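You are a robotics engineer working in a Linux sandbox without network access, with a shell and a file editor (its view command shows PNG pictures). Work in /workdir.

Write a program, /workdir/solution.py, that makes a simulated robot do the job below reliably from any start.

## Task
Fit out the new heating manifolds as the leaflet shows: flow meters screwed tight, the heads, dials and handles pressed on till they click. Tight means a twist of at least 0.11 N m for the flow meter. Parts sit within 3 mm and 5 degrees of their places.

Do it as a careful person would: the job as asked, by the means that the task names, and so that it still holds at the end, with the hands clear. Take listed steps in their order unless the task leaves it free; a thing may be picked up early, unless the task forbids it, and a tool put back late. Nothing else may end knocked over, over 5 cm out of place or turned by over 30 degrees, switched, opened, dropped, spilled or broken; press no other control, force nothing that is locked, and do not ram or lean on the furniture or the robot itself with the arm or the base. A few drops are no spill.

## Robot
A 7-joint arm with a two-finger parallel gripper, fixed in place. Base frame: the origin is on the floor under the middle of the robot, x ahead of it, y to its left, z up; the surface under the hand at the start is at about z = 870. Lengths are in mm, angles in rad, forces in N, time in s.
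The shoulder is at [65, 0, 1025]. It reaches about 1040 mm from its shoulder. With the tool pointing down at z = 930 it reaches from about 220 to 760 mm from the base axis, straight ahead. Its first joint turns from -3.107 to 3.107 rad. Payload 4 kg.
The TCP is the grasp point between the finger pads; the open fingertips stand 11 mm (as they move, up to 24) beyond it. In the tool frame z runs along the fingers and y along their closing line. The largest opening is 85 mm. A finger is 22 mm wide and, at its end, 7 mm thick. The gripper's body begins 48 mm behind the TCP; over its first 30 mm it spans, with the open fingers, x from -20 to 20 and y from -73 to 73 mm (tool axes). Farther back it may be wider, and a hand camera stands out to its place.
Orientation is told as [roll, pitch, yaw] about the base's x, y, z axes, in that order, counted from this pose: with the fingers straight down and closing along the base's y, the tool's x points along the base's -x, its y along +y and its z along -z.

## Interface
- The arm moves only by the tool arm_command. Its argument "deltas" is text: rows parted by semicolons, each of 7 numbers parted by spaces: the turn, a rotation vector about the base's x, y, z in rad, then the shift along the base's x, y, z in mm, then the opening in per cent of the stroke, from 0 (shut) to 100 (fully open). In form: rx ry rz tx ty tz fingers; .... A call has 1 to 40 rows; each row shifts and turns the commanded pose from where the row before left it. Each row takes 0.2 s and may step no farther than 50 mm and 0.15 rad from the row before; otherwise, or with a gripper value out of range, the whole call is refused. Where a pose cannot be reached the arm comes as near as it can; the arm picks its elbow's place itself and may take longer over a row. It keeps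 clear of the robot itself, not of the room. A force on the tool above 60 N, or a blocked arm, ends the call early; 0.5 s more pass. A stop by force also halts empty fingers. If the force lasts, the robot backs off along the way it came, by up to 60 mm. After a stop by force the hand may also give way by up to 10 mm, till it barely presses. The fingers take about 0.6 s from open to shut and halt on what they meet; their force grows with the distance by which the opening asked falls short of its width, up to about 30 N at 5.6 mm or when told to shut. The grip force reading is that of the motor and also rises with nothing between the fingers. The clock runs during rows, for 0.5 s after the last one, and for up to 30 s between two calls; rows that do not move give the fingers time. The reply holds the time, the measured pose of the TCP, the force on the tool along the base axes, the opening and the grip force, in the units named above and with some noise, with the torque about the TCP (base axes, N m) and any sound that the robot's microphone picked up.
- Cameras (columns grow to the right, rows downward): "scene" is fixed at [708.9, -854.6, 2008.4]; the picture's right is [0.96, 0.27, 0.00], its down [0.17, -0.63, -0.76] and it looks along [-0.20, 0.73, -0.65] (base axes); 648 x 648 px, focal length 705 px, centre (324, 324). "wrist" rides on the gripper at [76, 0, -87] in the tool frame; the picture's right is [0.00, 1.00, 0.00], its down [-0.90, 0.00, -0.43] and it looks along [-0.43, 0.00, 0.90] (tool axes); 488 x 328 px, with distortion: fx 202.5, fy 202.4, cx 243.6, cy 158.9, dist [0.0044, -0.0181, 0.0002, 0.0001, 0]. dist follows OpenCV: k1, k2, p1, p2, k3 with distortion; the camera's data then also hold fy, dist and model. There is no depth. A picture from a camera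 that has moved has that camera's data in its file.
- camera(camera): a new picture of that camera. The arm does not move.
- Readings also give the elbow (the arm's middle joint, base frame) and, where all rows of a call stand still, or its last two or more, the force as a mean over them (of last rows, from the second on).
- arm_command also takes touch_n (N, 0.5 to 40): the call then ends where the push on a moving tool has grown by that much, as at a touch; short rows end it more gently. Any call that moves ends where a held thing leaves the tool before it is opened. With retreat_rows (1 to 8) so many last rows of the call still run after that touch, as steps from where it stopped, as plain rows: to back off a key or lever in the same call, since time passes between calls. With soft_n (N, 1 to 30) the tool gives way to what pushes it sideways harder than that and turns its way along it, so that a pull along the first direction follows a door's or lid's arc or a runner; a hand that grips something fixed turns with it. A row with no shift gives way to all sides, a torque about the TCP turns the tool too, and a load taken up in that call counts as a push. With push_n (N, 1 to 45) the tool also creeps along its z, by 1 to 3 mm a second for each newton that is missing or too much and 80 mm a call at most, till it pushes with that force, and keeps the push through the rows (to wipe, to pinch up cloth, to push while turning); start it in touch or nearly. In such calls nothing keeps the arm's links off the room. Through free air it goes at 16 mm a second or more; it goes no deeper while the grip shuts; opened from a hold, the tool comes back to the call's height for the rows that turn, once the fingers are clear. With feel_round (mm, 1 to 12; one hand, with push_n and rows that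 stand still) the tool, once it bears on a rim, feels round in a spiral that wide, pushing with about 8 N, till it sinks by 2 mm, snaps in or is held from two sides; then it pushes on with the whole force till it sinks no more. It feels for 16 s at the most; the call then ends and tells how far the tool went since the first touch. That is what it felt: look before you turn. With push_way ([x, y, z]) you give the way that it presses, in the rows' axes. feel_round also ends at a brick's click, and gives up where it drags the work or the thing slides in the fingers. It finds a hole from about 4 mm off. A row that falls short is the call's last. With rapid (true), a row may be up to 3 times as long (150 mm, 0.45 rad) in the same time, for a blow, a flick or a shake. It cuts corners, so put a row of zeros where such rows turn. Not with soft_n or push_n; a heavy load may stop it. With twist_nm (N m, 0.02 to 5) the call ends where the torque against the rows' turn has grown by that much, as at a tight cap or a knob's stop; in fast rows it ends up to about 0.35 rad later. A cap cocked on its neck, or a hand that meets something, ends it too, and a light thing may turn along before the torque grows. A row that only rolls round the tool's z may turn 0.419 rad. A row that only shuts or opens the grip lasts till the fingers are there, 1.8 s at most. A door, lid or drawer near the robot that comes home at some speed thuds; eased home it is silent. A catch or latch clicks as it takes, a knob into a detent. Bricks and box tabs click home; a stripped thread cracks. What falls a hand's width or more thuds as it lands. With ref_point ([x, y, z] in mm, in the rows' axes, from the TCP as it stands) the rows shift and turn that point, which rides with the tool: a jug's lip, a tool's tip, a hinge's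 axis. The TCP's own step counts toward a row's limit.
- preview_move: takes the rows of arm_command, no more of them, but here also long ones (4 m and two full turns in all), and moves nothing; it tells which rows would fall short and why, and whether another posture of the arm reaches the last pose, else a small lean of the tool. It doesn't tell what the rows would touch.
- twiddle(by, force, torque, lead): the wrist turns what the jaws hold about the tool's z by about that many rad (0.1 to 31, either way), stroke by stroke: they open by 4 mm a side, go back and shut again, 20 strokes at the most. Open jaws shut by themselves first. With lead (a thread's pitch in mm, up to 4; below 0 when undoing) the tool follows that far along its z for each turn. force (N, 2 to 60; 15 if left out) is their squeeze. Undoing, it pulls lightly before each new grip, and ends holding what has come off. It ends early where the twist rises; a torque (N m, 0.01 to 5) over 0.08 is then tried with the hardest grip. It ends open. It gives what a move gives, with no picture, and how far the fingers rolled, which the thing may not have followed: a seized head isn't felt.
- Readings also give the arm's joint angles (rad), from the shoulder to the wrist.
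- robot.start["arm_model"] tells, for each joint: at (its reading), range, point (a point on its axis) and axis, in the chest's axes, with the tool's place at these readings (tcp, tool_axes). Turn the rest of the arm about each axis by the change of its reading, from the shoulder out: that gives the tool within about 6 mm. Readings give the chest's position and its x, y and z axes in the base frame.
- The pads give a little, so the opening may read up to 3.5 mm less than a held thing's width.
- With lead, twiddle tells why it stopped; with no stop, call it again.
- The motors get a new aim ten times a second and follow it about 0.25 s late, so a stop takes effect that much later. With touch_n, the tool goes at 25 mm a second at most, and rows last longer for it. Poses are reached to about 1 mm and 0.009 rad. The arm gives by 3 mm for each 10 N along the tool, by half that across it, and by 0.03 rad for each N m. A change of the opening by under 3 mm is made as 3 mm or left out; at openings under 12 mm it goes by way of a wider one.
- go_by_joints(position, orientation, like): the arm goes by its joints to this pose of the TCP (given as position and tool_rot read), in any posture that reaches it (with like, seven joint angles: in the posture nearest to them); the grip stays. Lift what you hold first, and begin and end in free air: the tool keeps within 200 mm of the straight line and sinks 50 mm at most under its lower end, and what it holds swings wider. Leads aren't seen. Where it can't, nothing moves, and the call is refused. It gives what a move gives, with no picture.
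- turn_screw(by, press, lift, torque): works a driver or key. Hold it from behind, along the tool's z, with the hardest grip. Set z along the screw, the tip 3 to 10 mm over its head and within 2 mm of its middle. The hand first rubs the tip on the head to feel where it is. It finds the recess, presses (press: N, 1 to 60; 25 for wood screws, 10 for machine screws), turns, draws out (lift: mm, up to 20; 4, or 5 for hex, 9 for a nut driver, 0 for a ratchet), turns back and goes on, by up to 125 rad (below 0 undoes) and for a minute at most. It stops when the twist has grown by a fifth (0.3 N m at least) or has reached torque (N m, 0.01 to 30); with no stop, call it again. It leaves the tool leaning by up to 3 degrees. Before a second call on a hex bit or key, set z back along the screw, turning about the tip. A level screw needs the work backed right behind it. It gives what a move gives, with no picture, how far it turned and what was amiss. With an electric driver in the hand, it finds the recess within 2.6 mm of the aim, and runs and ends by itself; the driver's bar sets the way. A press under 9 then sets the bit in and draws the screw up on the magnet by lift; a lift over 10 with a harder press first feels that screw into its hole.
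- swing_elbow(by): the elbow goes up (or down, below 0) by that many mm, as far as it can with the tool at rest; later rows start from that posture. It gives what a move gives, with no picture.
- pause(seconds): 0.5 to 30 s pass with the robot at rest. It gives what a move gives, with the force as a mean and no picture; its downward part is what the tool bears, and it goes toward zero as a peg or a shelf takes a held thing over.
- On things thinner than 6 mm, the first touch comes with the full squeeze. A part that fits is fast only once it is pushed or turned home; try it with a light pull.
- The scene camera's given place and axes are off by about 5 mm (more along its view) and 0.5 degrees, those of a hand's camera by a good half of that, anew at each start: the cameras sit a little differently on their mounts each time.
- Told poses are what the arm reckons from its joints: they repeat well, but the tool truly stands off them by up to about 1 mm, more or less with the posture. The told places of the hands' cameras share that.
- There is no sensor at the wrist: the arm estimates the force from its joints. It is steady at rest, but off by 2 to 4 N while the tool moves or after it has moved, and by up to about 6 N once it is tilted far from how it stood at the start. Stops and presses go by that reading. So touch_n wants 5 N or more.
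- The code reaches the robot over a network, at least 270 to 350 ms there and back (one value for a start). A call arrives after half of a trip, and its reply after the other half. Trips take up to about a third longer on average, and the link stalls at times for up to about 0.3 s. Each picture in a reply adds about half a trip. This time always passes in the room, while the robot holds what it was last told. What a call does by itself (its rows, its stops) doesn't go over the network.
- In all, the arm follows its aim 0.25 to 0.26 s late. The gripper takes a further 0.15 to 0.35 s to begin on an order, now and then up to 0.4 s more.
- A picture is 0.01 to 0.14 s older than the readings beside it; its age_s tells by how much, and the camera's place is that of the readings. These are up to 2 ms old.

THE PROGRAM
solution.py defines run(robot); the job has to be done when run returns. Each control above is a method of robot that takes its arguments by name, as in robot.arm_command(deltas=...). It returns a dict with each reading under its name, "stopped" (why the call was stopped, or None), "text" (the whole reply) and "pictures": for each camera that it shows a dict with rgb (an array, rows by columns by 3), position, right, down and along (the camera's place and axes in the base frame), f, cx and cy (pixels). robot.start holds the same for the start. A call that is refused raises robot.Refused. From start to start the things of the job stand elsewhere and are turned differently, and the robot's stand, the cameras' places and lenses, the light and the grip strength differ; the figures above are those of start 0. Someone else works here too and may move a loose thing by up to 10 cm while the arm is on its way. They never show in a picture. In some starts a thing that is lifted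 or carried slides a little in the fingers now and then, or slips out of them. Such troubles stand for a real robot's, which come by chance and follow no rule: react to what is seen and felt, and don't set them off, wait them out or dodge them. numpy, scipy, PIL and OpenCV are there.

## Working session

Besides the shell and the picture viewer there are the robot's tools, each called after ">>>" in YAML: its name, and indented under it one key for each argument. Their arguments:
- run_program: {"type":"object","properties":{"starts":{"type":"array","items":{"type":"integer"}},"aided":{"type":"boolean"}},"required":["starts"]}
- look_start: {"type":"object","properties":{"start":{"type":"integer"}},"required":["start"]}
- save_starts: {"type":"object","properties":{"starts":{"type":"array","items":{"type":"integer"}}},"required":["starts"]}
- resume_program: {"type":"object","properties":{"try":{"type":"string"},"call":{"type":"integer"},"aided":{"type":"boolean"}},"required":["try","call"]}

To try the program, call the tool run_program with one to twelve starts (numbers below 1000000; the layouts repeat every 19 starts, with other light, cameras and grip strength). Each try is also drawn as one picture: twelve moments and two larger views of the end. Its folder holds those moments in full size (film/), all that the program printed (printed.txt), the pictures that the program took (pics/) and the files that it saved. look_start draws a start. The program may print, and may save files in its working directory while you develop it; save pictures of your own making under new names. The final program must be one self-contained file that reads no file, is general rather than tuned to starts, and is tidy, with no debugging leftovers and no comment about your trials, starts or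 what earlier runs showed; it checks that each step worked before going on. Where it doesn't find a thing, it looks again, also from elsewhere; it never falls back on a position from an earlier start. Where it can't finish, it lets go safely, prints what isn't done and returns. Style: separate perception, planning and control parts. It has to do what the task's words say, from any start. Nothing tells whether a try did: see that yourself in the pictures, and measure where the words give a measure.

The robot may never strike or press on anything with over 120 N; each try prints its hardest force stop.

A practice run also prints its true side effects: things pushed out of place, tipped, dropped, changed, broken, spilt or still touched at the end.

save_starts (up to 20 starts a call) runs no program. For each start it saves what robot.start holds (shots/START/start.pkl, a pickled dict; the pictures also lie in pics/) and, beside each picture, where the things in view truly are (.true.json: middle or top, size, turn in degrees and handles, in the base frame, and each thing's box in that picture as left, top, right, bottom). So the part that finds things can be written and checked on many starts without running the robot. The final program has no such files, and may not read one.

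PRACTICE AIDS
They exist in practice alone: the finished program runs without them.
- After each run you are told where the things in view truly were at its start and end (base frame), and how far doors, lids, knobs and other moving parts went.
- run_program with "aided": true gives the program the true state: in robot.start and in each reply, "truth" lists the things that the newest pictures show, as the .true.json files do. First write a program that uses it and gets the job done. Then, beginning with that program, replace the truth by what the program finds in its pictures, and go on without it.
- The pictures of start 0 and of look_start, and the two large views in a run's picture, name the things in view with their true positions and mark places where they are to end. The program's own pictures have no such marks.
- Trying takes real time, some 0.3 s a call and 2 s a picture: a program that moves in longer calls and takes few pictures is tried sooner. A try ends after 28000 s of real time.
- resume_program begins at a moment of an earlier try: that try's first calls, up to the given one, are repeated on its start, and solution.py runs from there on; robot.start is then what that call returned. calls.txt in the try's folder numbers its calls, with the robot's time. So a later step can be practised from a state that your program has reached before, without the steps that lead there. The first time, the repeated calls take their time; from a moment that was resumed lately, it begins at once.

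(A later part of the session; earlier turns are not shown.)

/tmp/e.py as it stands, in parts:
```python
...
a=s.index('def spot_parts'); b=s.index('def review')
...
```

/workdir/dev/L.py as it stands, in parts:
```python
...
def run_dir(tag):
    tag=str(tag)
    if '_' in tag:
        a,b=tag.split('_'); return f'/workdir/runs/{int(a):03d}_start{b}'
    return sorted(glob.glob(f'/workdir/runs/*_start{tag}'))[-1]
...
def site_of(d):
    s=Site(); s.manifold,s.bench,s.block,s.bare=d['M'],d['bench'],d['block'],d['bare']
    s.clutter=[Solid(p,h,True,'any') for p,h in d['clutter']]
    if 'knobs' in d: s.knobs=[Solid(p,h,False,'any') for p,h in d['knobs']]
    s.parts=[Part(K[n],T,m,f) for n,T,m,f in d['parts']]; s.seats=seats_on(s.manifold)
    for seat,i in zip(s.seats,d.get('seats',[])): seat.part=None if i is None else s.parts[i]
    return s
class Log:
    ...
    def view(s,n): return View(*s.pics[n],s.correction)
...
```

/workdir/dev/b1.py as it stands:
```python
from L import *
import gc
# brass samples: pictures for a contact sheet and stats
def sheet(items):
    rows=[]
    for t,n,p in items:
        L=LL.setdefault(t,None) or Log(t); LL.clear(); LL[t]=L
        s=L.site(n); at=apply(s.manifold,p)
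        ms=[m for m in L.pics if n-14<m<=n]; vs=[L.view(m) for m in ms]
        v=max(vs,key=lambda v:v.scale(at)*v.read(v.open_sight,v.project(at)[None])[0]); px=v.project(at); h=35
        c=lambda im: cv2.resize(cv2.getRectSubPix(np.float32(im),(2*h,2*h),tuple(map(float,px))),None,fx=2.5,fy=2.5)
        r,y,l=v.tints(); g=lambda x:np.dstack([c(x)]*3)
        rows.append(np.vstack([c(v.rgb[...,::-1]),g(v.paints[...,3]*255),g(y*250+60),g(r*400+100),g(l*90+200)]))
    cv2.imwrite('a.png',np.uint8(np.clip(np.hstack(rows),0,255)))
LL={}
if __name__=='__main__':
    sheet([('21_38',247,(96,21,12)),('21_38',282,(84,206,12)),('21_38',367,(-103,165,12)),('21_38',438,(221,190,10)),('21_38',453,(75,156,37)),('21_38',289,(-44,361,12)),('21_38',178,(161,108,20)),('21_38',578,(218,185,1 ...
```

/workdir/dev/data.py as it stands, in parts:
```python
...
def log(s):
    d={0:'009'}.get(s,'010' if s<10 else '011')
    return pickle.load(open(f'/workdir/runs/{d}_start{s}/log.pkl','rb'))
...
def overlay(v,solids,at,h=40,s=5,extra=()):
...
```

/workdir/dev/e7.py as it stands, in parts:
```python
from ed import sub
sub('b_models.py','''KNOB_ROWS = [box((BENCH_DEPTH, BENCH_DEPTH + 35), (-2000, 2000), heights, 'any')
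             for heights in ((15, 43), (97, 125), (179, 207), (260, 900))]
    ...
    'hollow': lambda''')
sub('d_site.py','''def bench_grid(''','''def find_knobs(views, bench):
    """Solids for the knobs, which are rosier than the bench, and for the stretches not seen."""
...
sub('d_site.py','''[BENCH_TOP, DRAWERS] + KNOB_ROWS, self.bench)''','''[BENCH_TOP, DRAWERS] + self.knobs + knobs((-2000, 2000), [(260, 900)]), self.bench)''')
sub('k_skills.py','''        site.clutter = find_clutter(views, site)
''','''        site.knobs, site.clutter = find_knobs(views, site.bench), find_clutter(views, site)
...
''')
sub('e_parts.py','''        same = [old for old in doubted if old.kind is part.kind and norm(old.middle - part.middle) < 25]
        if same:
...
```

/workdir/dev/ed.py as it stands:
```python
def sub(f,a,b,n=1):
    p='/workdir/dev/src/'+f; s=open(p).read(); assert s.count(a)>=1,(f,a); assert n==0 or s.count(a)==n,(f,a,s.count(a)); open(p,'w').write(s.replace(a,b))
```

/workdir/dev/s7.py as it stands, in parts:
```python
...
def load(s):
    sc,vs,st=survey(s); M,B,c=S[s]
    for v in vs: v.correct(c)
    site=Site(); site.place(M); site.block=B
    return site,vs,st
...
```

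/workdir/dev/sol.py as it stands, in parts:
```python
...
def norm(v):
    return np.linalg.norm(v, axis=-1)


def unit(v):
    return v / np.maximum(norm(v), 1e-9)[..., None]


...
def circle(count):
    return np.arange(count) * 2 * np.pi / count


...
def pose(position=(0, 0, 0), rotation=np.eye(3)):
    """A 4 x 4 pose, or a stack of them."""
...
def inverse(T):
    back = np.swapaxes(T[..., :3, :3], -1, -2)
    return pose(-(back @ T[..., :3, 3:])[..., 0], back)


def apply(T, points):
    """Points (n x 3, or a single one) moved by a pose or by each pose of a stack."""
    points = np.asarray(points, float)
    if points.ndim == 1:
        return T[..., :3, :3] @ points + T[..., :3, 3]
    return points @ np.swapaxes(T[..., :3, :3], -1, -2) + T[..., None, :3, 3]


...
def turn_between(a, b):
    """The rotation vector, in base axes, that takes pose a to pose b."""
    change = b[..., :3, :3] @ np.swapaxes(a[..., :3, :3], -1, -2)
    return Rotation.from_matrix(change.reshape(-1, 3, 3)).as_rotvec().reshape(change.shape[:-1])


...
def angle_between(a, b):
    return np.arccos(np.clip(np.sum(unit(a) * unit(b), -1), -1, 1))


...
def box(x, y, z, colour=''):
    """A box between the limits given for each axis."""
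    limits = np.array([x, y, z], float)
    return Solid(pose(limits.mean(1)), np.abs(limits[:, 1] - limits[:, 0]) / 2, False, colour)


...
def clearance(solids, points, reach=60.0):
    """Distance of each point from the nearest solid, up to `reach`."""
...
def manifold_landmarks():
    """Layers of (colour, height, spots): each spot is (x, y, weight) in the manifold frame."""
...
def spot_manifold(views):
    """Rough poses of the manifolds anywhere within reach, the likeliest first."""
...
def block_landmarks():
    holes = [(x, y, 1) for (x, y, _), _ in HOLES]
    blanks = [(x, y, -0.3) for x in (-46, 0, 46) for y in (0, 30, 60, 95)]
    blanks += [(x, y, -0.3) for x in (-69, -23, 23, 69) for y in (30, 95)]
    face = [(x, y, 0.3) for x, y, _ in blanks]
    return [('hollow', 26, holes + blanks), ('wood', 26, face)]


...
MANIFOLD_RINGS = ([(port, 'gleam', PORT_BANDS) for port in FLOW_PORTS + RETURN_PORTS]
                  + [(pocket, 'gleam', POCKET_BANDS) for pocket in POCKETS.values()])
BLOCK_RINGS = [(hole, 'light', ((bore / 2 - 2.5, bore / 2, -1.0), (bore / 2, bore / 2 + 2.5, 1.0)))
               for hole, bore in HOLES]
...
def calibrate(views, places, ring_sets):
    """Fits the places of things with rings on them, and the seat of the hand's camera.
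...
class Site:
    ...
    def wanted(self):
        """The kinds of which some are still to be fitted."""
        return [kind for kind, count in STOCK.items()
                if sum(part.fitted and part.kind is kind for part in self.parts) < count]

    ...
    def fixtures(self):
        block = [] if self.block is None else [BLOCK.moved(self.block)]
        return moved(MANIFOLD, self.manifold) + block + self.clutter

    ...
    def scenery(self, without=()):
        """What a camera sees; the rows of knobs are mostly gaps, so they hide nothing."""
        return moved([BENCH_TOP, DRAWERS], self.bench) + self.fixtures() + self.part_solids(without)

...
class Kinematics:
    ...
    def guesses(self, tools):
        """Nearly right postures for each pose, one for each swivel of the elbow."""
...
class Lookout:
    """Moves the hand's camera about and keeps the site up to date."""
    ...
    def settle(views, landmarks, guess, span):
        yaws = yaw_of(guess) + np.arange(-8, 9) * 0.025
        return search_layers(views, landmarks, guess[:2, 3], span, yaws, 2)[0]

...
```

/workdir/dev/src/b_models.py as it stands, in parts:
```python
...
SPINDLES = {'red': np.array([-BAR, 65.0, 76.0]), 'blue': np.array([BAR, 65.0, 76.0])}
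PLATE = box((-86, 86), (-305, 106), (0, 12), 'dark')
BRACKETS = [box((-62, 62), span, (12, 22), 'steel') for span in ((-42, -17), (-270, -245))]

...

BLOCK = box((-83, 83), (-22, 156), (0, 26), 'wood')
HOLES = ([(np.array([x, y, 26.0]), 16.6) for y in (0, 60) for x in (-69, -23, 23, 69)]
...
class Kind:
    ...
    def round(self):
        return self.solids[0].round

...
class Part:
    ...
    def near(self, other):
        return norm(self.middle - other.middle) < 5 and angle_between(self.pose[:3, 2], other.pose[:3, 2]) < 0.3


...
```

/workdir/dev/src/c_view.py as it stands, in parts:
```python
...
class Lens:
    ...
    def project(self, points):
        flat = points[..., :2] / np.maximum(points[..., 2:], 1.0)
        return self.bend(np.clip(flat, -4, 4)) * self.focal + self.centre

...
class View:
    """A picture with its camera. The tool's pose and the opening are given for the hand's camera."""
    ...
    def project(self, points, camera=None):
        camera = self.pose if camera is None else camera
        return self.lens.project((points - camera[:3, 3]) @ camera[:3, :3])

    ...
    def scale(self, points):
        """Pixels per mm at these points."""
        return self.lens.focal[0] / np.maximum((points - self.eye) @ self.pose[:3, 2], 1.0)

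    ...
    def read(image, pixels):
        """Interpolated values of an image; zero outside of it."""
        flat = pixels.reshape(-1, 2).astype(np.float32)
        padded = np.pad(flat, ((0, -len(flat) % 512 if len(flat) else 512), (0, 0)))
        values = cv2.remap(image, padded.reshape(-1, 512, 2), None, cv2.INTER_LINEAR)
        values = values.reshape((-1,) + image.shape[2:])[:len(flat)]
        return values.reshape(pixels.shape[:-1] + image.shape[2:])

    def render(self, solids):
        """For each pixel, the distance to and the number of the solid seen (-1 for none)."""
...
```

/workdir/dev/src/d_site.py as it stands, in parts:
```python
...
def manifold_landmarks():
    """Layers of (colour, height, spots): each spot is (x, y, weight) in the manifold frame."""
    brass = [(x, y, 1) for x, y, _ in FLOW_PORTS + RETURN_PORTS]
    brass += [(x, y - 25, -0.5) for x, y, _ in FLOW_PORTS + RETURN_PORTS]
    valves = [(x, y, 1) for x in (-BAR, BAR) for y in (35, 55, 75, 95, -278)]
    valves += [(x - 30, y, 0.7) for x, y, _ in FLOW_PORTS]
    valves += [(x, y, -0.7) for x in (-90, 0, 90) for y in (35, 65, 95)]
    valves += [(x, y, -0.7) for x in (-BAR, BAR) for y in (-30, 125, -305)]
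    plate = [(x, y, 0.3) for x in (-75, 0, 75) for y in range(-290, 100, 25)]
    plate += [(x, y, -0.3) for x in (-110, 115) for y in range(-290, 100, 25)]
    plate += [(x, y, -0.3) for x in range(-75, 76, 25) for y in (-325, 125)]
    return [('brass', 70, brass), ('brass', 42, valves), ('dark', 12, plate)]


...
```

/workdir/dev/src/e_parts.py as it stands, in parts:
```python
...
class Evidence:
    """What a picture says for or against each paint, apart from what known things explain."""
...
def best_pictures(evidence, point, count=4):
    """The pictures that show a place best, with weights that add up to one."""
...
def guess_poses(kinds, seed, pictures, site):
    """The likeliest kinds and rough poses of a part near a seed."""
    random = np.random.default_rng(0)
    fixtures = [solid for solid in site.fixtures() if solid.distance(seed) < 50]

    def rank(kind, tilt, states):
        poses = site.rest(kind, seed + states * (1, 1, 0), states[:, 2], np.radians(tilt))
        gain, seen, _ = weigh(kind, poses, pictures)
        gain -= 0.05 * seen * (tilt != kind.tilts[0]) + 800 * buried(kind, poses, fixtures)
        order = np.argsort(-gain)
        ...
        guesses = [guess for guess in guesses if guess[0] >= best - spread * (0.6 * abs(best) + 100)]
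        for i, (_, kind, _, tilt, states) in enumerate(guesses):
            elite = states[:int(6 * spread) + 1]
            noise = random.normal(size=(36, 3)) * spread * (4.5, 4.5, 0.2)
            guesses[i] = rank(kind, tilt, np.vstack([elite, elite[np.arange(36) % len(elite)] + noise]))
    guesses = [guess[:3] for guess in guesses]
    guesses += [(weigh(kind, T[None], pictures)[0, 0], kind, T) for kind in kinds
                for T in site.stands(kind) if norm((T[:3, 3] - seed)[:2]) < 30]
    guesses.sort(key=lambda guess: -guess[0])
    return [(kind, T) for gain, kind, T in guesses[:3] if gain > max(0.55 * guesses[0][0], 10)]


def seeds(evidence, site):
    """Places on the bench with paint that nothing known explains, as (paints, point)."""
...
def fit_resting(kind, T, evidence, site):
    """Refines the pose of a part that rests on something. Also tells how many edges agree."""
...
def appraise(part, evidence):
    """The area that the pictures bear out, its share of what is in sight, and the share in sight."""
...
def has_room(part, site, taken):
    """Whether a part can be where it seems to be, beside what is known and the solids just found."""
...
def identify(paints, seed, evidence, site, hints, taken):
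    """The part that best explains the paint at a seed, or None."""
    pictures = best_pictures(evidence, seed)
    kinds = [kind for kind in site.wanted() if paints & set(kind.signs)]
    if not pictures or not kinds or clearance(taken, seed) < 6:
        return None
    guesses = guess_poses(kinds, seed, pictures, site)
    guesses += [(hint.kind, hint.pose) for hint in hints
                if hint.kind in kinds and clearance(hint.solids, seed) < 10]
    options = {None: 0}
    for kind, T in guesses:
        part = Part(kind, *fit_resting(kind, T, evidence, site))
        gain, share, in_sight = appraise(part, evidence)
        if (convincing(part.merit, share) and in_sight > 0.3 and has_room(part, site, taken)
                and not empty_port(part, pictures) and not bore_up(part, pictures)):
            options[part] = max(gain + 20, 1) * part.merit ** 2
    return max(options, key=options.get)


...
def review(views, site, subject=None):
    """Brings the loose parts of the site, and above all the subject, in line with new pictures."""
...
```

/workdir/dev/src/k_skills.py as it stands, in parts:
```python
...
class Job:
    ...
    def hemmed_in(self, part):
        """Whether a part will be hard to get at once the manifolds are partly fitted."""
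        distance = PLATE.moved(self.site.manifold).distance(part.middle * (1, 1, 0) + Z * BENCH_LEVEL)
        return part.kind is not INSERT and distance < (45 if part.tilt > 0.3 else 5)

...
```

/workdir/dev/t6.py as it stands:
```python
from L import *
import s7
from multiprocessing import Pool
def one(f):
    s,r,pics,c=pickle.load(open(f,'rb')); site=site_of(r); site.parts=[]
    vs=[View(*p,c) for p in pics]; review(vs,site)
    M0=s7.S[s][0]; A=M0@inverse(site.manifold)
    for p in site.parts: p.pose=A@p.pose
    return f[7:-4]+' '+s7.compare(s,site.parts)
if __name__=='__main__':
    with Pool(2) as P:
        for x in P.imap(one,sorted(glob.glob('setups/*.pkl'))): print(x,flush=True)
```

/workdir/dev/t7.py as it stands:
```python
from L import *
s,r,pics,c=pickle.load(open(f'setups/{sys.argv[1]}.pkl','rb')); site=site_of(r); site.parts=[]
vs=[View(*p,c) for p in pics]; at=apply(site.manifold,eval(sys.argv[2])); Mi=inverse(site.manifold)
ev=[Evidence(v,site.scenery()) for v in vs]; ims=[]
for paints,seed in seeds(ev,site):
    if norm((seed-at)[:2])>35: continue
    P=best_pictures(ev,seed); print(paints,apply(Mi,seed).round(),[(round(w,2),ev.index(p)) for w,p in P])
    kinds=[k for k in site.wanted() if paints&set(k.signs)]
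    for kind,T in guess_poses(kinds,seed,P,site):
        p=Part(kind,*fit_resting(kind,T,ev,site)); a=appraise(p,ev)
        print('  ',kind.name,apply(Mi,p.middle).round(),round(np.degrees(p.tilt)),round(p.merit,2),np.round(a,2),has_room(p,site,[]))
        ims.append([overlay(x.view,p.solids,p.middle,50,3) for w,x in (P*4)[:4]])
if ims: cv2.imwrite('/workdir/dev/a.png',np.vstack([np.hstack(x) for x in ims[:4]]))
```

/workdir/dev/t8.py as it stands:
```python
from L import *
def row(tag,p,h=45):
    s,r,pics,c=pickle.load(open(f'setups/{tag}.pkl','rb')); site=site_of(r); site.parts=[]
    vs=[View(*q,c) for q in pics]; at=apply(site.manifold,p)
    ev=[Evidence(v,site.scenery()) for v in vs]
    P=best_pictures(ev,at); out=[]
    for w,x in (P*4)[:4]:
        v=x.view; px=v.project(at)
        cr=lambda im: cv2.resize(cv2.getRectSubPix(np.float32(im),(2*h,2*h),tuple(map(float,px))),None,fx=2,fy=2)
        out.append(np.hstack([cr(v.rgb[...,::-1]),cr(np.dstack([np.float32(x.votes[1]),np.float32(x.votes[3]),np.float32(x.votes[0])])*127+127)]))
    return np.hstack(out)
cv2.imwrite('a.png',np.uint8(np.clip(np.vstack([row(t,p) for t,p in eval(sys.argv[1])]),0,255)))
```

```bash
cd /workdir/dev; export OMP_NUM_THREADS=1; cat > e1.py <<'E'
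from ed import sub
sub('e_parts.py','''    guesses.sort(key=lambda guess: -guess[0])
    return [(kind, T) for gain, kind, T in guesses[:3] if gain > max(0.55 * guesses[0][0], 10)]
''','''    guesses.sort(key=lambda guess: -guess[0])
    parts = [Part(kind, T) for gain, kind, T in guesses if gain > max(0.55 * guesses[0][0], 10)]
    return [part for i, part in enumerate(parts) if not any(map(part.near, parts[:i]))][:4]
''')
sub('e_parts.py','''    """The likeliest kinds and rough poses of a part near a seed."""''','''    """The likeliest parts, in rough poses, near a seed."""''')
sub('e_parts.py','''    guesses += [(hint.kind, hint.pose) for hint in hints
                if hint.kind in kinds and clearance(hint.solids, seed) < 10]
    options = {None: 0}
    for kind, T in guesses:
        part = Part(kind, *fit_resting(kind, T, evidence, site))
''','''    guesses += [hint for hint in hints if hint.kind in kinds and clearance(hint.solids, seed) < 10]
    options = {None: 0}
    for guess in guesses:
        part = Part(guess.kind, *fit_resting(guess.kind, guess.pose, evidence, site))
''')
sub('b_models.py','''        return norm(self.middle - other.middle) < 5 and angle_between(self.pose[:3, 2], other.pose[:3, 2]) < 0.3
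''','''        return (self.kind is other.kind and norm(self.middle - other.middle) < 5
                and angle_between(self.pose[:3, 2], other.pose[:3, 2]) < 0.3)
''')
E
python e1.py; sed -i 's/for kind,T in guess_poses(kinds,seed,P,site):/for g in guess_poses(kinds,seed,P,site):\n        kind,T=g.kind,g.pose/' t7.py; python build.py rec.py; python t7.py 020_32 "(69,-339,7)"
cat > h2.py <<'E'
from L import *
L=Log('21_38'); M=L.sites[0][2]['M']; Mi=inverse(M)
cases=[(688,(-61,-538,25)),(809,(60,-419,25)),(1138,(-61,-539,25)),(833,(23,-432,25)),(882,(20,-499,25)),(933,(139,-400,25)),(978,(99,-479,25)),(1027,(-60,-540,25)),(247,(96,21,12)),(282,(84,206,12)),(367,(-103,165,12)),(438,(221,190,10)),(453,(75,156,37)),(289,(-44,361,12)),(578,(218,185,12))]
for n,p in cases:
    site=L.site(n); at=apply(M,p)
    ms=[m for m in L.pics if n-14<m<=n]; vs=[L.view(m) for m in ms]; vs=sorted(vs,key=lambda v:v.scale(at)*v.read(v.open_sight,v.project(at)[None])[0])[-2:]
    part=min(site.loose,key=lambda q:norm(q.middle-at)); was=(part.kind.name,round(float(norm(part.middle-at))),round(float(part.merit),2))
    review(vs,site,part)
    print(n,was,[(q.kind.name,apply(Mi,q.middle).round().tolist(),round(np.degrees(q.tilt)),round(float(q.merit),2)) for q in site.loose if norm(q.middle-at)<30])
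E
python h2.py
```

```text
{'red'} [  66. -335.   20.] [(np.float64(0.31), 12), (np.float64(0.25), 11), (np.float64(0.24), 1), (np.float64(0.2), 13)]
   red handle [  72. -340.    8.] 90 0.91 [9.6119e+02 8.2000e-01 9.3000e-01] True
688 ('valve head', 1, 0.85) [('valve head', [-61.0, -538.0, 25.0], 0, 0.41)]
809 ('valve head', 1, 0.87) [('valve head', [61.0, -416.0, 28.0], 7, 0.63)]
1138 ('valve head', 1, 0.71) []
833 ('valve head', 0, 0.46) [('valve head', [23.0, -432.0, 28.0], 180, 0.68)]
882 ('valve head', 0, 0.59) [('valve head', [20.0, -499.0, 28.0], 180, 0.6)]
933 ('valve head', 0, 0.55) [('valve head', [139.0, -400.0, 28.0], 180, 0.6)]
978 ('valve head', 1, 0.56) [('valve head', [98.0, -479.0, 28.0], 180, 0.59)]
1027 ('valve head', 0, 0.64) [('valve head', [-60.0, -540.0, 28.0], 180, 0.57)]
247 ('valve insert', 10, 0.41) [('valve insert', [91.0, 16.0, 17.0], 2, 0.53)]
282 ('valve insert', 1, 0.37) []
367 ('valve insert', 1, 0.55) [('valve insert', [-104.0, 172.0, 12.0], 79, 0.6)]
438 ('valve insert', 12, 0.49) [('valve insert', [219.0, 190.0, 20.0], 0, 0.42)]
453 ('valve insert', 0, 0.86) [('valve insert', [75.0, 156.0, 37.0], 79, 0.86)]
289 ('valve insert', 1, 0.79) [('valve insert', [-44.0, 361.0, 12.0], 79, 0.75)]
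578 ('valve insert', 1, 0.71) [('valve insert', [218.0, 185.0, 12.0], 79, 0.71)]
```

```bash
cd /workdir/dev; export OMP_NUM_THREADS=1; sed -i 's/n-14<m<=n/n-6<m<=n/' h2.py; python h2.py; python b1.py; sed -n 1,60p ../runs/021_start38/trace.txt | cut -c1-190 | grep -v "^[0-9]* [0-9]*s    "
```

```text
688 ('valve head', 1, 0.85) [('valve head', [-61.0, -538.0, 25.0], 0, 0.86)]
809 ('valve head', 1, 0.87) [('valve head', [60.0, -419.0, 25.0], 0, 0.88)]
1138 ('valve head', 1, 0.71) [('valve head', [-61.0, -539.0, 25.0], 0, 0.72)]
833 ('valve head', 0, 0.46) [('valve head', [23.0, -432.0, 28.0], 180, 0.68)]
882 ('valve head', 0, 0.59) [('valve head', [20.0, -499.0, 28.0], 180, 0.6)]
933 ('valve head', 0, 0.55) [('valve head', [139.0, -400.0, 28.0], 180, 0.6)]
978 ('valve head', 1, 0.56) [('valve head', [98.0, -479.0, 28.0], 180, 0.59)]
1027 ('valve head', 0, 0.64) [('valve head', [-60.0, -540.0, 28.0], 180, 0.57)]
247 ('valve insert', 10, 0.41) [('valve insert', [91.0, 16.0, 17.0], 2, 0.53)]
282 ('valve insert', 1, 0.37) []
367 ('valve insert', 1, 0.55) [('valve insert', [-104.0, 172.0, 12.0], 79, 0.6)]
438 ('valve insert', 12, 0.49) [('valve insert', [222.0, 193.0, 24.0], 10, 0.54)]
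453 ('valve insert', 0, 0.86) [('valve insert', [75.0, 156.0, 37.0], 79, 0.86)]
289 ('valve insert', 1, 0.79) [('valve insert', [-44.0, 361.0, 12.0], 79, 0.75)]
578 ('valve insert', 1, 0.71) [('valve insert', [218.0, 185.0, 12.0], 79, 0.71)]
47 112s setup 13s [-130.1  -99.5] clutter [[-95, 572]] 657 missing [] 16 
50 128s plan meter[40,125,14] t98 m0.86  c16.4 w67/83 sl98 lean10 -> flat98 [-43, -403] 2.9s
58 150s   reach  short 0.6
66 167s   inhand same 
68 173s   lowered -0.1 
73 181s plan meter[0,13,27] t99 m0.84  c17.4 w67/83 sl98 lean20 -> flat98 [-37, -533] 1.3s
81 200s   reach  short 0.6
84 206s   TROUBLE in advance Trouble the flow meter could not be lifted at [6, 24, 76] ['take']
94 227s plan meter[2,25,27] t99 m0.90  c30.1 w27/32 sl120 lean23 -> flat98 [-77, -556] 0.7s
94 227s   SHOVE [ 0. 60.  0.] 4.1s
107 257s plan meter[5,71,27] t98 m0.90  c25.7 w27/43 sl90 lean8 -> flat98 [186, -37] 5.2s
107 257s   SHOVE [ 0. 20.  0.] 20.6s
119 306s plan meter[5,82,27] t98 m0.86  c24.2 w27/43 sl90 lean8 -> flat98 [186, -37] 6.9s
127 331s   reach  short 0.6
132 339s   TROUBLE in advance Trouble the flow meter could not be lifted at [-2, 81, 89] ['take']
141 357s plan meter[5,82,27] t99 m0.85  c23.8 w27/43 sl90 lean9 -> flat98 [-77, -556] 7.3s
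149 379s   reach  short 0.9
154 387s   TROUBLE in advance Trouble the flow meter could not be lifted at [-6, 81, 89] ['take']
160 396s plan meter[4,81,27] t99 m0.84  c26.6 w27/43 sl105 lean12 -> flat98 [-77, -556] 7.2s
169 423s   reach  short 0.8
174 431s   TROUBLE in advance Trouble the flow meter could not be lifted at [7, 93, 89] ['take']
178 438s plan insert[161,108,20] t0 m0.92  c1.1 w22/38 sl0 lean0 -> fit0 [42, -83] 0.9s
188 463s   reach  short 0.8
193 472s   TROUBLE in advance Slip the part slipped out of the fingers at [132, 50, 154] ['carry', 'approach']
197 479s   ROUND valve insert  insert[-43,362,11] t79 m0.74; insert[-42,392,20] t0 m0.81; insert[-31,124,20] t0 m0.91; insert[92,18,20] t0 m0.56
199 482s plan insert[-31,124,20] t0 m0.88  c2.6 w22/38 sl0 lean0 -> fit0 [42, -83] 1.2s
206 496s   reach  short 0.9
209 502s   TROUBLE in advance Slip the part slipped out of the fingers at [-32, 124, 148] ['carry', 'approach']
221 530s   ROUND valve insert  insert[-43,362,11] t79 m0.74; insert[-42,392,20] t0 m0.81; insert[92,18,20] t0 m0.56; insert[78,30,24] t79 m0.63
227 541s plan insert[-41,391,20] t0 m0.86  c1.8 w22/38 sl0 lean0 -> fit0 [42, -83] 0.8s
235 556s   reach  short 0.6
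242 572s   lowered 1.5 
245 575s   seat 0 True 
247 578s plan insert[91,17,20] t0 m0.41  c1.2 w22/38 sl0 lean0 -> fit0 [42, -133] 0.4s
253 588s   reach  short 1.1
256 593s   TROUBLE in advance Trouble the valve insert could not be lifted at [91, 17, 87] ['take']
263 604s   ROUND valve insert  insert[-44,362,12] t79 m0.74; insert[91,17,20] t0 m0.41; insert[221,189,20] t0 m0.54
269 615s   TROUBLE in advance Trouble the valve insert is not where it was at [126, 208, 131] []
282 641s   ROUND valve insert  insert[-44,362,12] t79 m0.74; insert[92,19,13] t4 m0.51; insert[84,206,12] t79 m0.37
287 650s   TROUBLE in advance Trouble the valve insert is not where it was at [108, 5, 132] []
289 654s plan insert[-44,361,12] t79 m0.79  c8.9 w22/38 sl60 lean19 -> hole0 [-29, 227] 0.6s
298 677s   reach  short 0.9
307 698s   lowered -1.9 
312 705s plan insert[-29,228,30] t0 m0.73  c2.0 w22/38 sl0 lean0 -> fit0 [42, -133] 0.4s
323 734s   reach  short 0.4
333 758s   lowered 1.9 
336 762s   seat 1 True 
341 769s   TROUBLE in advance Trouble the valve insert is not where it was at [80, 202, 132] []
348 783s   TROUBLE in advance Trouble the valve insert is not where it was at [-86, 152, 131] []
355 797s   TROUBLE in advance Trouble the valve insert is not where it was at [147, 224, 136] []
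367 822s   ROUND valve insert  insert[91,20,12] t79 m0.52; insert[-103,165,12] t79 m0.55
373 835s   TROUBLE in advance Trouble the valve insert is not where it was at [-156, 201, 107] []
385 857s   ROUND valve insert LOST insert[91,20,12] t79 m0.52
389 864s plan insert[90,20,12] t79 m0.48  c16.5 w36/52 sl90 lean15 -> flat79 [165, 39] 0.3s
397 881s   reach  short 0.7
400 886s   TROUBLE in advance Trouble the valve insert could not be lifted at [108, 31, 65] ['take']
405 895s   ROUND valve insert  insert[90,20,12] t79 m0.48; insert[221,188,20] t0 m0.43
410 904s plan insert[221,190,20] t0 m0.42  c3.9 w22/38 sl30 lean30 -> fit0 [42, -183] 0.9s
416 916s   TROUBLE in advance Trouble the valve insert is not where it was at [200, 208, 83] ['take', 'reach_for']
423 929s   ROUND valve insert  insert[90,20,12] t79 m0.48; insert[221,193,20] t0 m0.37
```

View /workdir/dev/a.png

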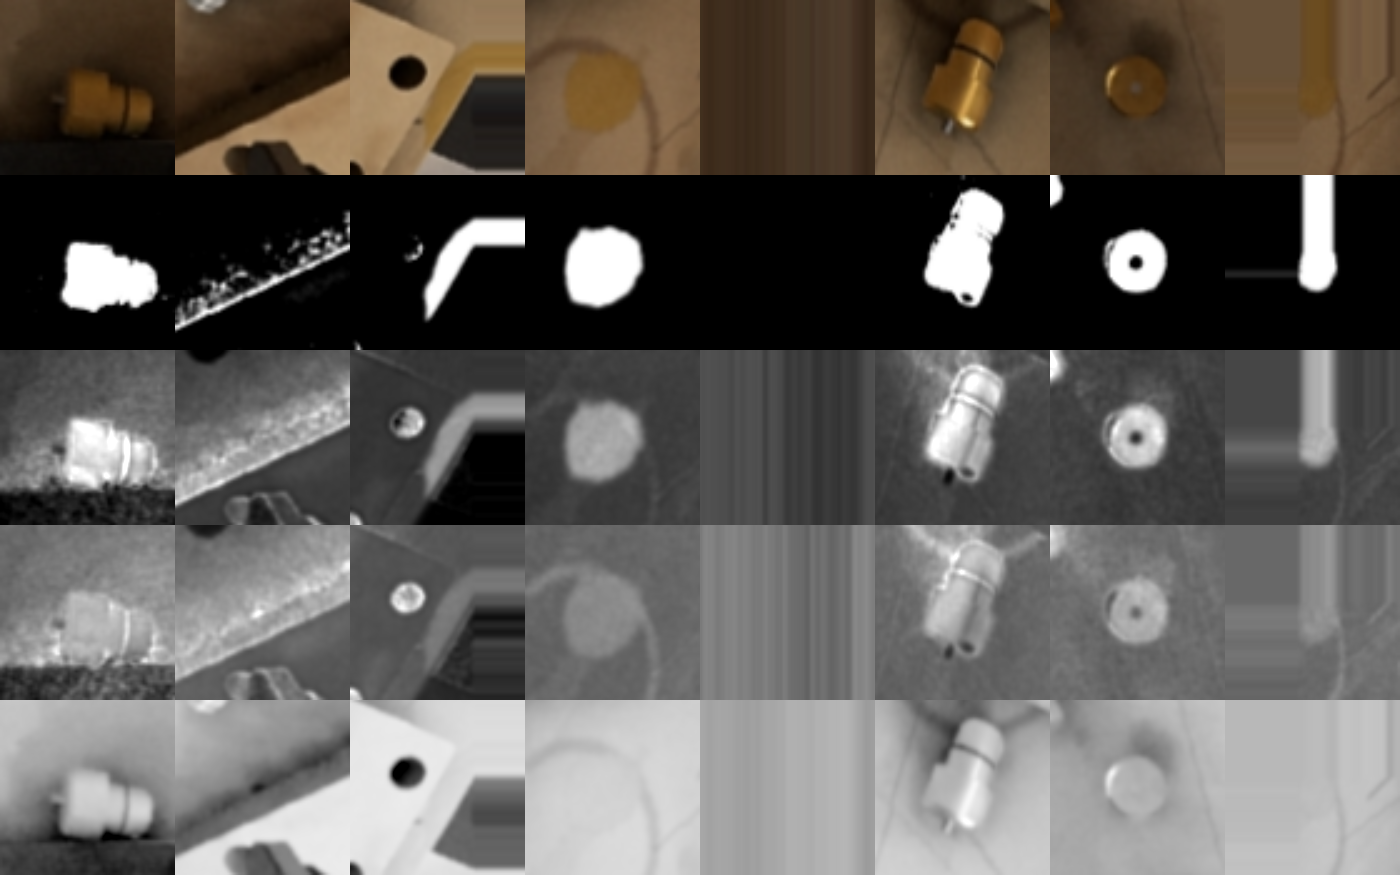

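```bash
cd /workdir/dev; export OMP_NUM_THREADS=1; cat > h3.py <<'E'
from L import *
L=Log(sys.argv[1]); M=L.sites[0][2]['M']; Mi=inverse(M); n=int(sys.argv[2]); at=apply(M,eval(sys.argv[3])); back=int(sys.argv[4])
site=L.site(n); site.parts=[p for p in site.parts if norm(p.middle-at)>25]
ms=[m for m in L.pics if n-back<m<=n]; print(ms); vs=[L.view(m) for m in ms]
ev=[Evidence(v,site.scenery()) for v in vs]; ims=[]
for paints,seed in seeds(ev,site):
    if norm((seed-at)[:2])>35: continue
    P=best_pictures(ev,seed); print(paints,apply(Mi,seed).round(),[(round(float(w),2),ev.index(p)) for w,p in P])
    kinds=[k for k in site.wanted() if paints&set(k.signs)]
    for g in guess_poses(kinds,seed,P,site):
        p=Part(g.kind,*fit_resting(g.kind,g.pose,ev,site)); a=appraise(p,ev)
        print('  ',g.kind.name,apply(Mi,g.middle).round(),'->',apply(Mi,p.middle).round(),round(np.degrees(p.tilt)),round(p.merit,2),np.round(a,2),has_room(p,site,[]))
        ims.append([overlay(x.view,q.solids,at,40,3) for w,x in (P*2)[:2] for q in (g,p)])
if ims: cv2.imwrite('/workdir/dev/a.png',np.vstack([np.hstack(x) for x in ims[:4]]))
E
python h3.py 21_38 389 "(96,21,12)" 5;python h3.py 21_38 247 "(96,21,12)" 2; grep -n "insert\[9[0-9]," ../runs/021_start38/trace.txt | cut -c1-150 | tail -8
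```

```text
[385, 387, 389]
{'brass'} [90. 13. 20.] [(0.56, 1), (0.44, 2)]
   valve insert [91. 14. 12.] -> [90. 15. 12.] 79 0.77 [527.47   0.79   0.99] False
   valve insert [91. 16. 20.] -> [91. 18. 18.] 5 0.46 [322.88   0.73   1.  ] True
[247]
{'brass'} [90. 17. 20.] [(1.0, 0)]
   valve insert [91. 17. 12.] -> [90. 18. 12.] 79 0.73 [570.12   0.9    0.99] False
   valve insert [89. 10. 12.] -> [92.  9. 12.] 79 0.49 [400.23   0.63   1.  ] True
53:385 857s   ROUND valve insert LOST insert[91,20,12] t79 m0.52
54:389 864s plan insert[90,20,12] t79 m0.48  c16.5 w36/52 sl90 lean15 -> flat79 [165, 39] 0.3s
57:405 895s   ROUND valve insert  insert[90,20,12] t79 m0.48; insert[221,188,20] t0 m0.43
60:423 929s   ROUND valve insert  insert[90,20,12] t79 m0.48; insert[221,193,20] t0 m0.37
62:433 948s   ROUND valve insert  insert[96,21,12] t79 m0.80; insert[222,193,20] t0 m0.38
65:453 993s   ROUND valve insert  insert[96,21,12] t79 m0.80; insert[220,191,20] t0 m0.47; insert[75,156,37] t79 m0.86
67:470 1027s   ROUND valve insert LOST insert[96,21,12] t79 m0.80
68:474 1033s plan insert[95,21,12] t79 m0.80  NONE 0.2s
```

View /workdir/dev/a.png

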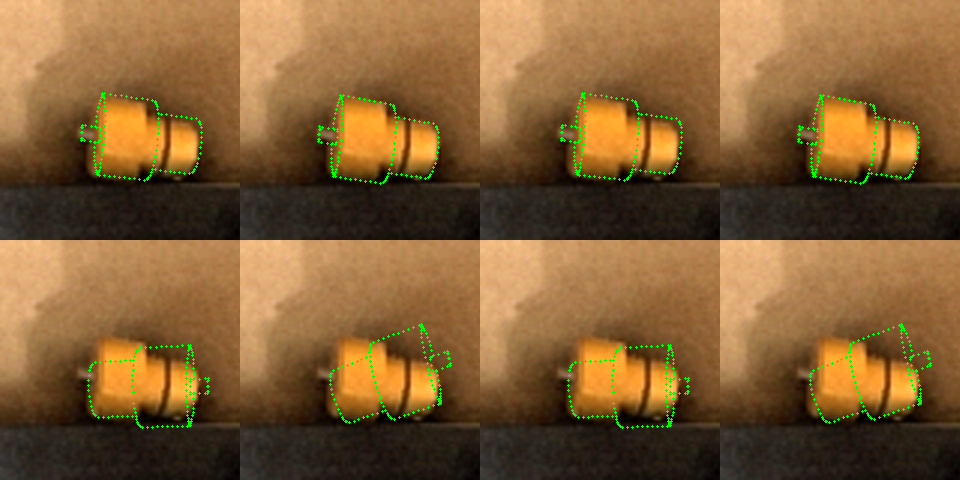

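```bash
cd /workdir/dev; export OMP_NUM_THREADS=1; cat > p1.py <<'E'
from L import *
ims=[]
for tag in ('021_38','019_3','022_71'):
    s,r,pics,c=pickle.load(open(f'setups/{tag}.pkl','rb')); site=site_of(r); vs=[View(*q,c) for q in pics]
    x,y=np.meshgrid(np.arange(-120,120,0.7),np.arange(-330,140,0.7),indexing='ij'); G=apply(site.manifold,np.dstack([x,y,0*x+12]))
    tot=0;cnt=1e-9
    for v in vs:
        px=v.project(G); w=v.read(v.open_sight,px)*v.scale(G)**4*unit(v.eye-G)[...,2]**12
        d,n=v.render(site.fixtures()[1:]); w=w*(v.read(np.float32(np.minimum(d,9999)),px)>norm(G-v.eye)-3)
        tot=tot+w[...,None]*v.read(v.smooth,px); cnt=cnt+w
    im=np.uint8(np.clip((tot/cnt[...,None]/255)**0.6*255,0,255))[...,::-1].copy()
    f=lambda X_,Y_:(int((Y_+330)/0.7),int((X_+120)/0.7))
    for X_,Y_ in itertools.product((-86,86),range(-305,107,10)): cv2.circle(im,f(X_,Y_),1,(0,255,0))
    for X_,Y_ in itertools.product(range(-86,87,10),(-305,106)): cv2.circle(im,f(X_,Y_),1,(0,255,0))
    ims.append(im)
cv2.imwrite('a.png',np.vstack(ims))
E
python p1.py
```

```text
(no output)
```

View /workdir/dev/a.png

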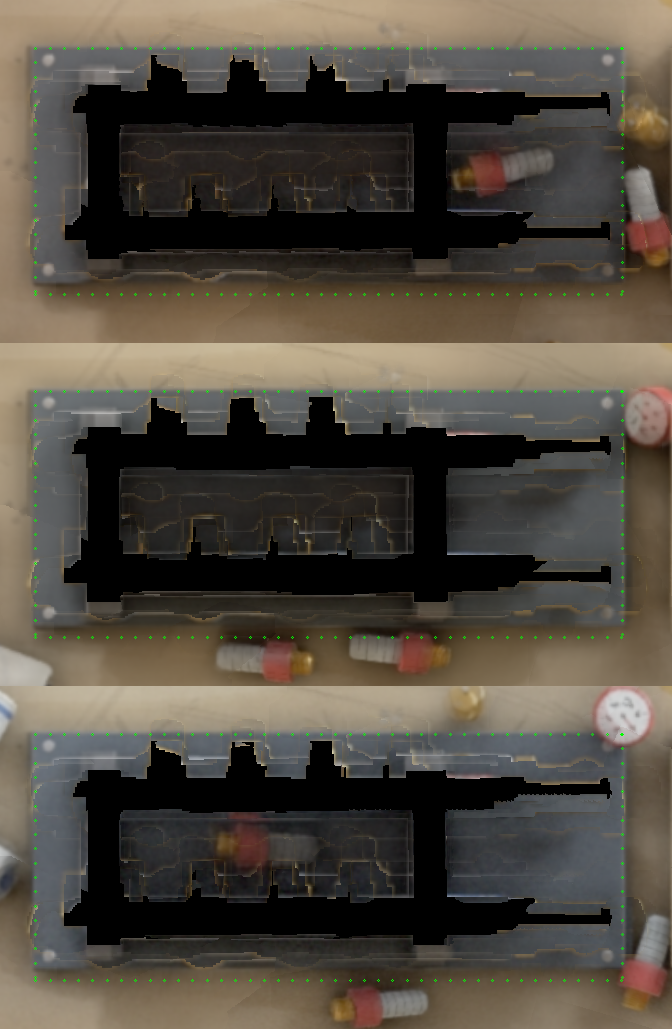

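```bash
cd /workdir/dev; export OMP_NUM_THREADS=1; cat > p2.py <<'E'
from L import *
def ortho(tag,fr,xs,ys,z,boxes,cell=0.5):
    s,r,pics,c=pickle.load(open(f'setups/{tag}.pkl','rb')); site=site_of(r); vs=[View(*q,c) for q in pics]
    x,y=np.meshgrid(np.arange(*xs,cell),np.arange(*ys,cell),indexing='ij'); G=apply(getattr(site,fr),np.dstack([x,y,0*x+z]))
    tot=0;cnt=1e-12
    for v in vs:
        px=v.project(G); w=v.read(v.open_sight,px)*v.scale(G)**4*unit(v.eye-G)[...,2]**20
        tot=tot+w[...,None]*v.read(v.smooth,px); cnt=cnt+w
    im=np.uint8(np.clip((tot/cnt[...,None]/255)**0.6*255,0,255))[...,::-1].copy()
    f=lambda X_,Y_:(int((Y_-ys[0])/cell),int((X_-xs[0])/cell))
    for (a,b),(c,d) in boxes:
        for X_,Y_ in [*itertools.product((a,b),np.arange(c,d,8)),*itertools.product(np.arange(a,b,8),(c,d))]: cv2.circle(im,f(X_,Y_),1,(0,255,0))
    return im
A=np.hstack([ortho(t,'block',(-110,110),(-45,185),26,[((-83,83),(-22,156))]) for t in ('021_38','019_3','022_71')])
B=np.hstack([ortho(t,'manifold',(-100,100),ys,22,[((-62,62),(-42,-17)),((-62,62),(-270,-245))]) for t in ('021_38','019_3','022_71') for ys in((-315,-200),(-90,25))])
cv2.imwrite('a.png',np.vstack([A,B]))
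E
python p2.py
```

```text
(no output)
```

View /workdir/dev/a.png

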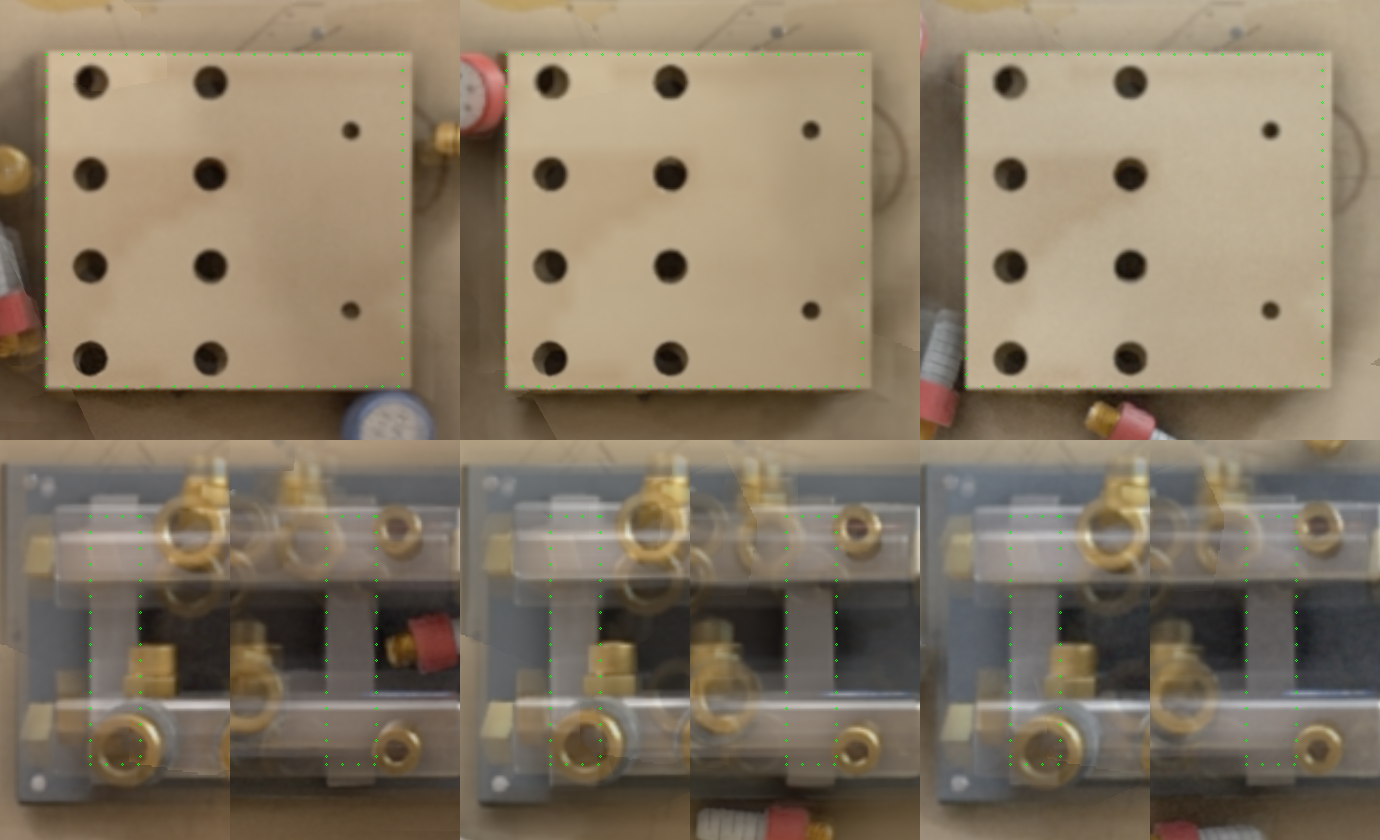

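```bash
cd /workdir/dev; export OMP_NUM_THREADS=1; cat > e1.py <<'E'
from ed import sub
sub('b_models.py',"PLATE = box((-86, 86), (-305, 106), (0, 12), 'dark')","PLATE = box((-87.5, 78.5), (-307, 107), (0, 12), 'dark')")
sub('b_models.py',"BRACKETS = [box((-62, 62), span","BRACKETS = [box((-72, 72), span")
sub('b_models.py',"BLOCK = box((-83, 83), (-22, 156), (0, 26), 'wood')","BLOCK = box((-84, 84), (-22, 160), (0, 26), 'wood')")
sub('d_site.py',"plate = [(x, y, 0.3) for x in (-75, 0, 75)","plate = [(x, y, 0.3) for x in (-77, 0, 68)")
sub('d_site.py',"for x in (-110, 115) for y","for x in (-110, 105) for y")
sub('k_skills.py',"distance < (45 if part.tilt > 0.3 else 5)","distance < (50 if part.tilt > 0.3 else 10)")
E
python e1.py; python build.py rec.py; grep -l spot_manifold *.py; cat data.py | head -60
```

```text
collect.py
s2.py
s3.py
sol.py
import pickle,glob,json,sys,numpy as np
sys.path.insert(0,'/workdir/dev')
from sol import *
from mont import mont
def log(s):
    d={0:'009'}.get(s,'010' if s<10 else '011')
    return pickle.load(open(f'/workdir/runs/{d}_start{s}/log.pkl','rb'))
def tool_of(r): return pose(r['position'],Rotation.from_euler('xyz',r['tool_rot']).as_matrix()@FINGERS_DOWN)
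def views_of(L):
    out=[];op=85
    for name,kw,r in L:
        if isinstance(r,str): continue
        if 'grip_width' in r: op=min(85,max(0,r['grip_width'])); tool=tool_of(r)
        if name=='camera' and kw['camera']=='wrist': out.append(View(r['pictures']['wrist'],tool,op))
    return out
def survey(s):
    L=log(s); return View(L[0][2]['pictures']['scene']),views_of(L),L[0][2]
def truth(s):
    out={}
    for f in glob.glob(f'/workdir/shots/{s}/pics/*.true.json'):
        j=json.load(open(f))
        for t in (j if isinstance(j,list) else j['things']): out[str(t.get('name'))+str(t.get('centre'))]=t
    return list(out.values())
def overlay(v,solids,at,h=40,s=5,extra=()):
    c=v.project(at); A=np.array([[s,0,s*(h-c[0])],[0,s,s*(h-c[1])]])
    im=cv2.warpAffine(np.ascontiguousarray(v.rgb[...,::-1]),A,(2*h*s,2*h*s),flags=cv2.INTER_CUBIC)
    im=np.uint8(np.clip(im*(150/max(np.percentile(im,90),60))*1.2,0,255))
    for ss,col in ((solids,(0,255,0)),(extra,(255,0,255))):
        if not ss: continue
        P,_,I=map(np.vstack,zip(*[x.edges(v.eye,1.5) for x in ss])); P=(P+I)[cast(ss,v.eye,unit(P-v.eye))[0]>norm(P-v.eye)-.3]
        for u in (v.project(P)-c+h)*s: cv2.circle(im,(int(round(u[0])),int(round(u[1]))),0,col,2)
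    return im
```

```bash
cd /workdir/dev; export OMP_NUM_THREADS=1; cat > m1.py <<'E'
from L import *
from multiprocessing import Pool
def one(f):
    s,r,pics,c=pickle.load(open(f,'rb')); M=r['M']; tag=f[7:-4]
    g=open(run_dir(tag)+'/log.pkl','rb'); sc=None
    for _ in range(4):
        name,kw,x=pickle.load(g)
        if isinstance(x,dict) and 'scene' in x.get('pictures',{}): sc=x['pictures']['scene']
    G=spot_manifold([View(sc)]); err=lambda T:(round(float(norm((T-M)[:3,3]))),round(float(np.degrees(norm(turn_between(T,M))))))
    vs=[View(*p) for p in pics[:6]]
    s1,T1=Lookout.settle(vs[:1],manifold_landmarks(),G[0][1],60)
    T2=Lookout.settle(vs,manifold_landmarks(),T1,20)[1]; B=Lookout.settle(vs,block_landmarks(),T2@pose((0,165,0)),110)[1]
    pl,co,n=calibrate(vs,[T2,B],[MANIFOLD_RINGS,BLOCK_RINGS])
    return tag,[round(float(x[0]),1) for x in G[:2]],err(G[0][1]),round(float(s1),1),err(T1),err(T2),round(float(norm((pl[0]-M)[:3,3])),2),n.tolist()
if __name__=='__main__':
    with Pool(2) as P:
        for x in P.imap(one,sorted(glob.glob('setups/02*.pkl'))): print(*x,flush=True)
E
time python m1.py; time python t6.py
```

```text
020_19 [14.4, 9.2] (19, 1) 13.3 (2, 0) (2, 1) 0.0 [32, 35]
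020_27 [13.2, 9.0] (5, 0) 11.9 (6, 0) (2, 1) 0.0 [24, 34]
020_28 [13.1, 7.3] (9, 0) 11.8 (1, 0) (4, 0) 0.0 [24, 29]
020_32 [15.3, 8.5] (8, 0) 12.6 (2, 0) (2, 0) 0.0 [27, 32]
020_34 [15.2, 11.2] (25, 0) 12.6 (3, 0) (3, 0) 0.0 [24, 35]
020_35 [16.2, 11.2] (17, 0) 13.3 (3, 0) (3, 1) 0.0 [28, 33]
020_36 [15.6, 9.0] (19, 0) 13.9 (3, 1) (2, 0) 0.0 [28, 34]
020_37 [12.6, 9.2] (16, 0) 10.5 (7, 1) (4, 1) 0.01 [27, 35]
021_38 [13.6, 8.9] (12, 1) 13.2 (3, 0) (1, 0) 0.0 [28, 34]
021_40 [15.0, 9.0] (3, 0) 13.0 (5, 0) (2, 0) 0.0 [29, 35]
021_42 [15.2, 9.3] (14, 0) 11.4 (6, 0) (4, 1) 0.0 [23, 33]
021_43 [15.7, 9.1] (1, 0) 12.7 (4, 0) (1, 0) 0.0 [27, 34]
021_50 [15.1, 8.4] (12, 0) 12.9 (4, 0) (2, 0) 0.0 [28, 34]
021_52 [16.2, 9.4] (12, 0) 11.9 (5, 0) (2, 0) 0.0 [27, 34]
021_54 [14.3, 9.6] (22, 0) 12.8 (2, 0) (2, 0) 0.0 [27, 32]
021_56 [15.5, 10.8] (6, 0) 12.5 (2, 0) (2, 0) 0.0 [29, 35]
022_57 [15.1, 9.8] (6, 1) 12.1 (4, 0) (1, 1) 0.0 [31, 35]
022_62 [15.2, 10.0] (10, 0) 12.5 (3, 0) (1, 0) 0.0 [27, 33]
022_69 [14.7, 7.1] (6, 0) 11.8 (7, 0) (3, 0) 0.0 [16, 33]
022_71 [13.4, 7.9] (8, 0) 12.7 (3, 0) (2, 0) 0.0 [27, 34]
022_74 [12.3, 8.3] (16, 0) 11.7 (3, 0) (2, 0) 0.0 [26, 34]
022_88 [14.8, 8.7] (6, 0) 12.1 (7, 0) (4, 0) 0.0 [25, 33]
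014_1 med 1.8 minmerit 0.72 
014_12 med 1.4 minmerit 0.80 
014_14 med 1.1 minmerit 0.74 
014_2 med 0.8 minmerit 0.66 
014_4 med 1.5 minmerit 0.65 GHOST blue dial[ -82. -830.   19.] 0.38
014_9 med 1.3 minmerit 0.81 
017_0 med 1.7 minmerit 0.70 
017_1 med 1.8 minmerit 0.71 
017_10 med 2.4 minmerit 0.66 
017_11 med 0.6 minmerit 0.66 
017_12 med 1.4 minmerit 0.79 
017_14 med 1.2 minmerit 0.75 
017_17 med 1.2 minmerit 0.69 
017_5 med 1.4 minmerit 0.72 
019_0 med 1.5 minmerit 0.70 
019_10 med 1.9 minmerit 0.60 
019_12 med 1.3 minmerit 0.78 
019_17 med 1.4 minmerit 0.75 
019_3 med 1.1 minmerit 0.81 
019_6 med 0.9 minmerit 0.79 
019_7 med 1.6 minmerit 0.70 
019_8 med 1.9 minmerit 0.78 
020_19 med 1.3 minmerit 0.79 
020_27 med 2.0 minmerit 0.78 GHOST valve insert[ -97. -785.   11.] 0.61
020_28 med 1.0 minmerit 0.78 
020_32 med 1.1 minmerit 0.75 
020_34 med 1.1 minmerit 0.78 GHOST red handle[ 179. -276.    8.] 0.93
020_35 med 1.6 minmerit 0.75 
020_36 med 1.0 minmerit 0.65 
020_37 med 0.9 minmerit 0.71 
021_38 med 1.6 minmerit 0.79 
021_40 med 0.8 minmerit 0.70 
021_42 med 1.3 minmerit 0.61 
021_43 med 1.4 minmerit 0.76 
021_50 med 2.1 minmerit 0.78 
021_52 med 1.0 minmerit 0.60 
021_54 med 1.4 minmerit 0.70 
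021_56 med 1.0 minmerit 0.71 
022_57 med 1.7 minmerit 0.79 
022_62 med 1.5 minmerit 0.77 
022_69 med 2.0 minmerit 0.75 
022_71 med 0.7 minmerit 0.74 
022_74 med 1.3 minmerit 0.71 
022_88 med 1.7 minmerit 0.77 
real	0m13.974s
user	0m26.225s
sys	0m0.802s

real	3m39.248s
user	6m4.597s
sys	0m2.037s
```

```bash
cd /workdir/dev; export OMP_NUM_THREADS=1; python t8.py "[('020_27',(-97,-785,11)),('014_4',(-82,-830,19))]"
```

```text
(no output)
```

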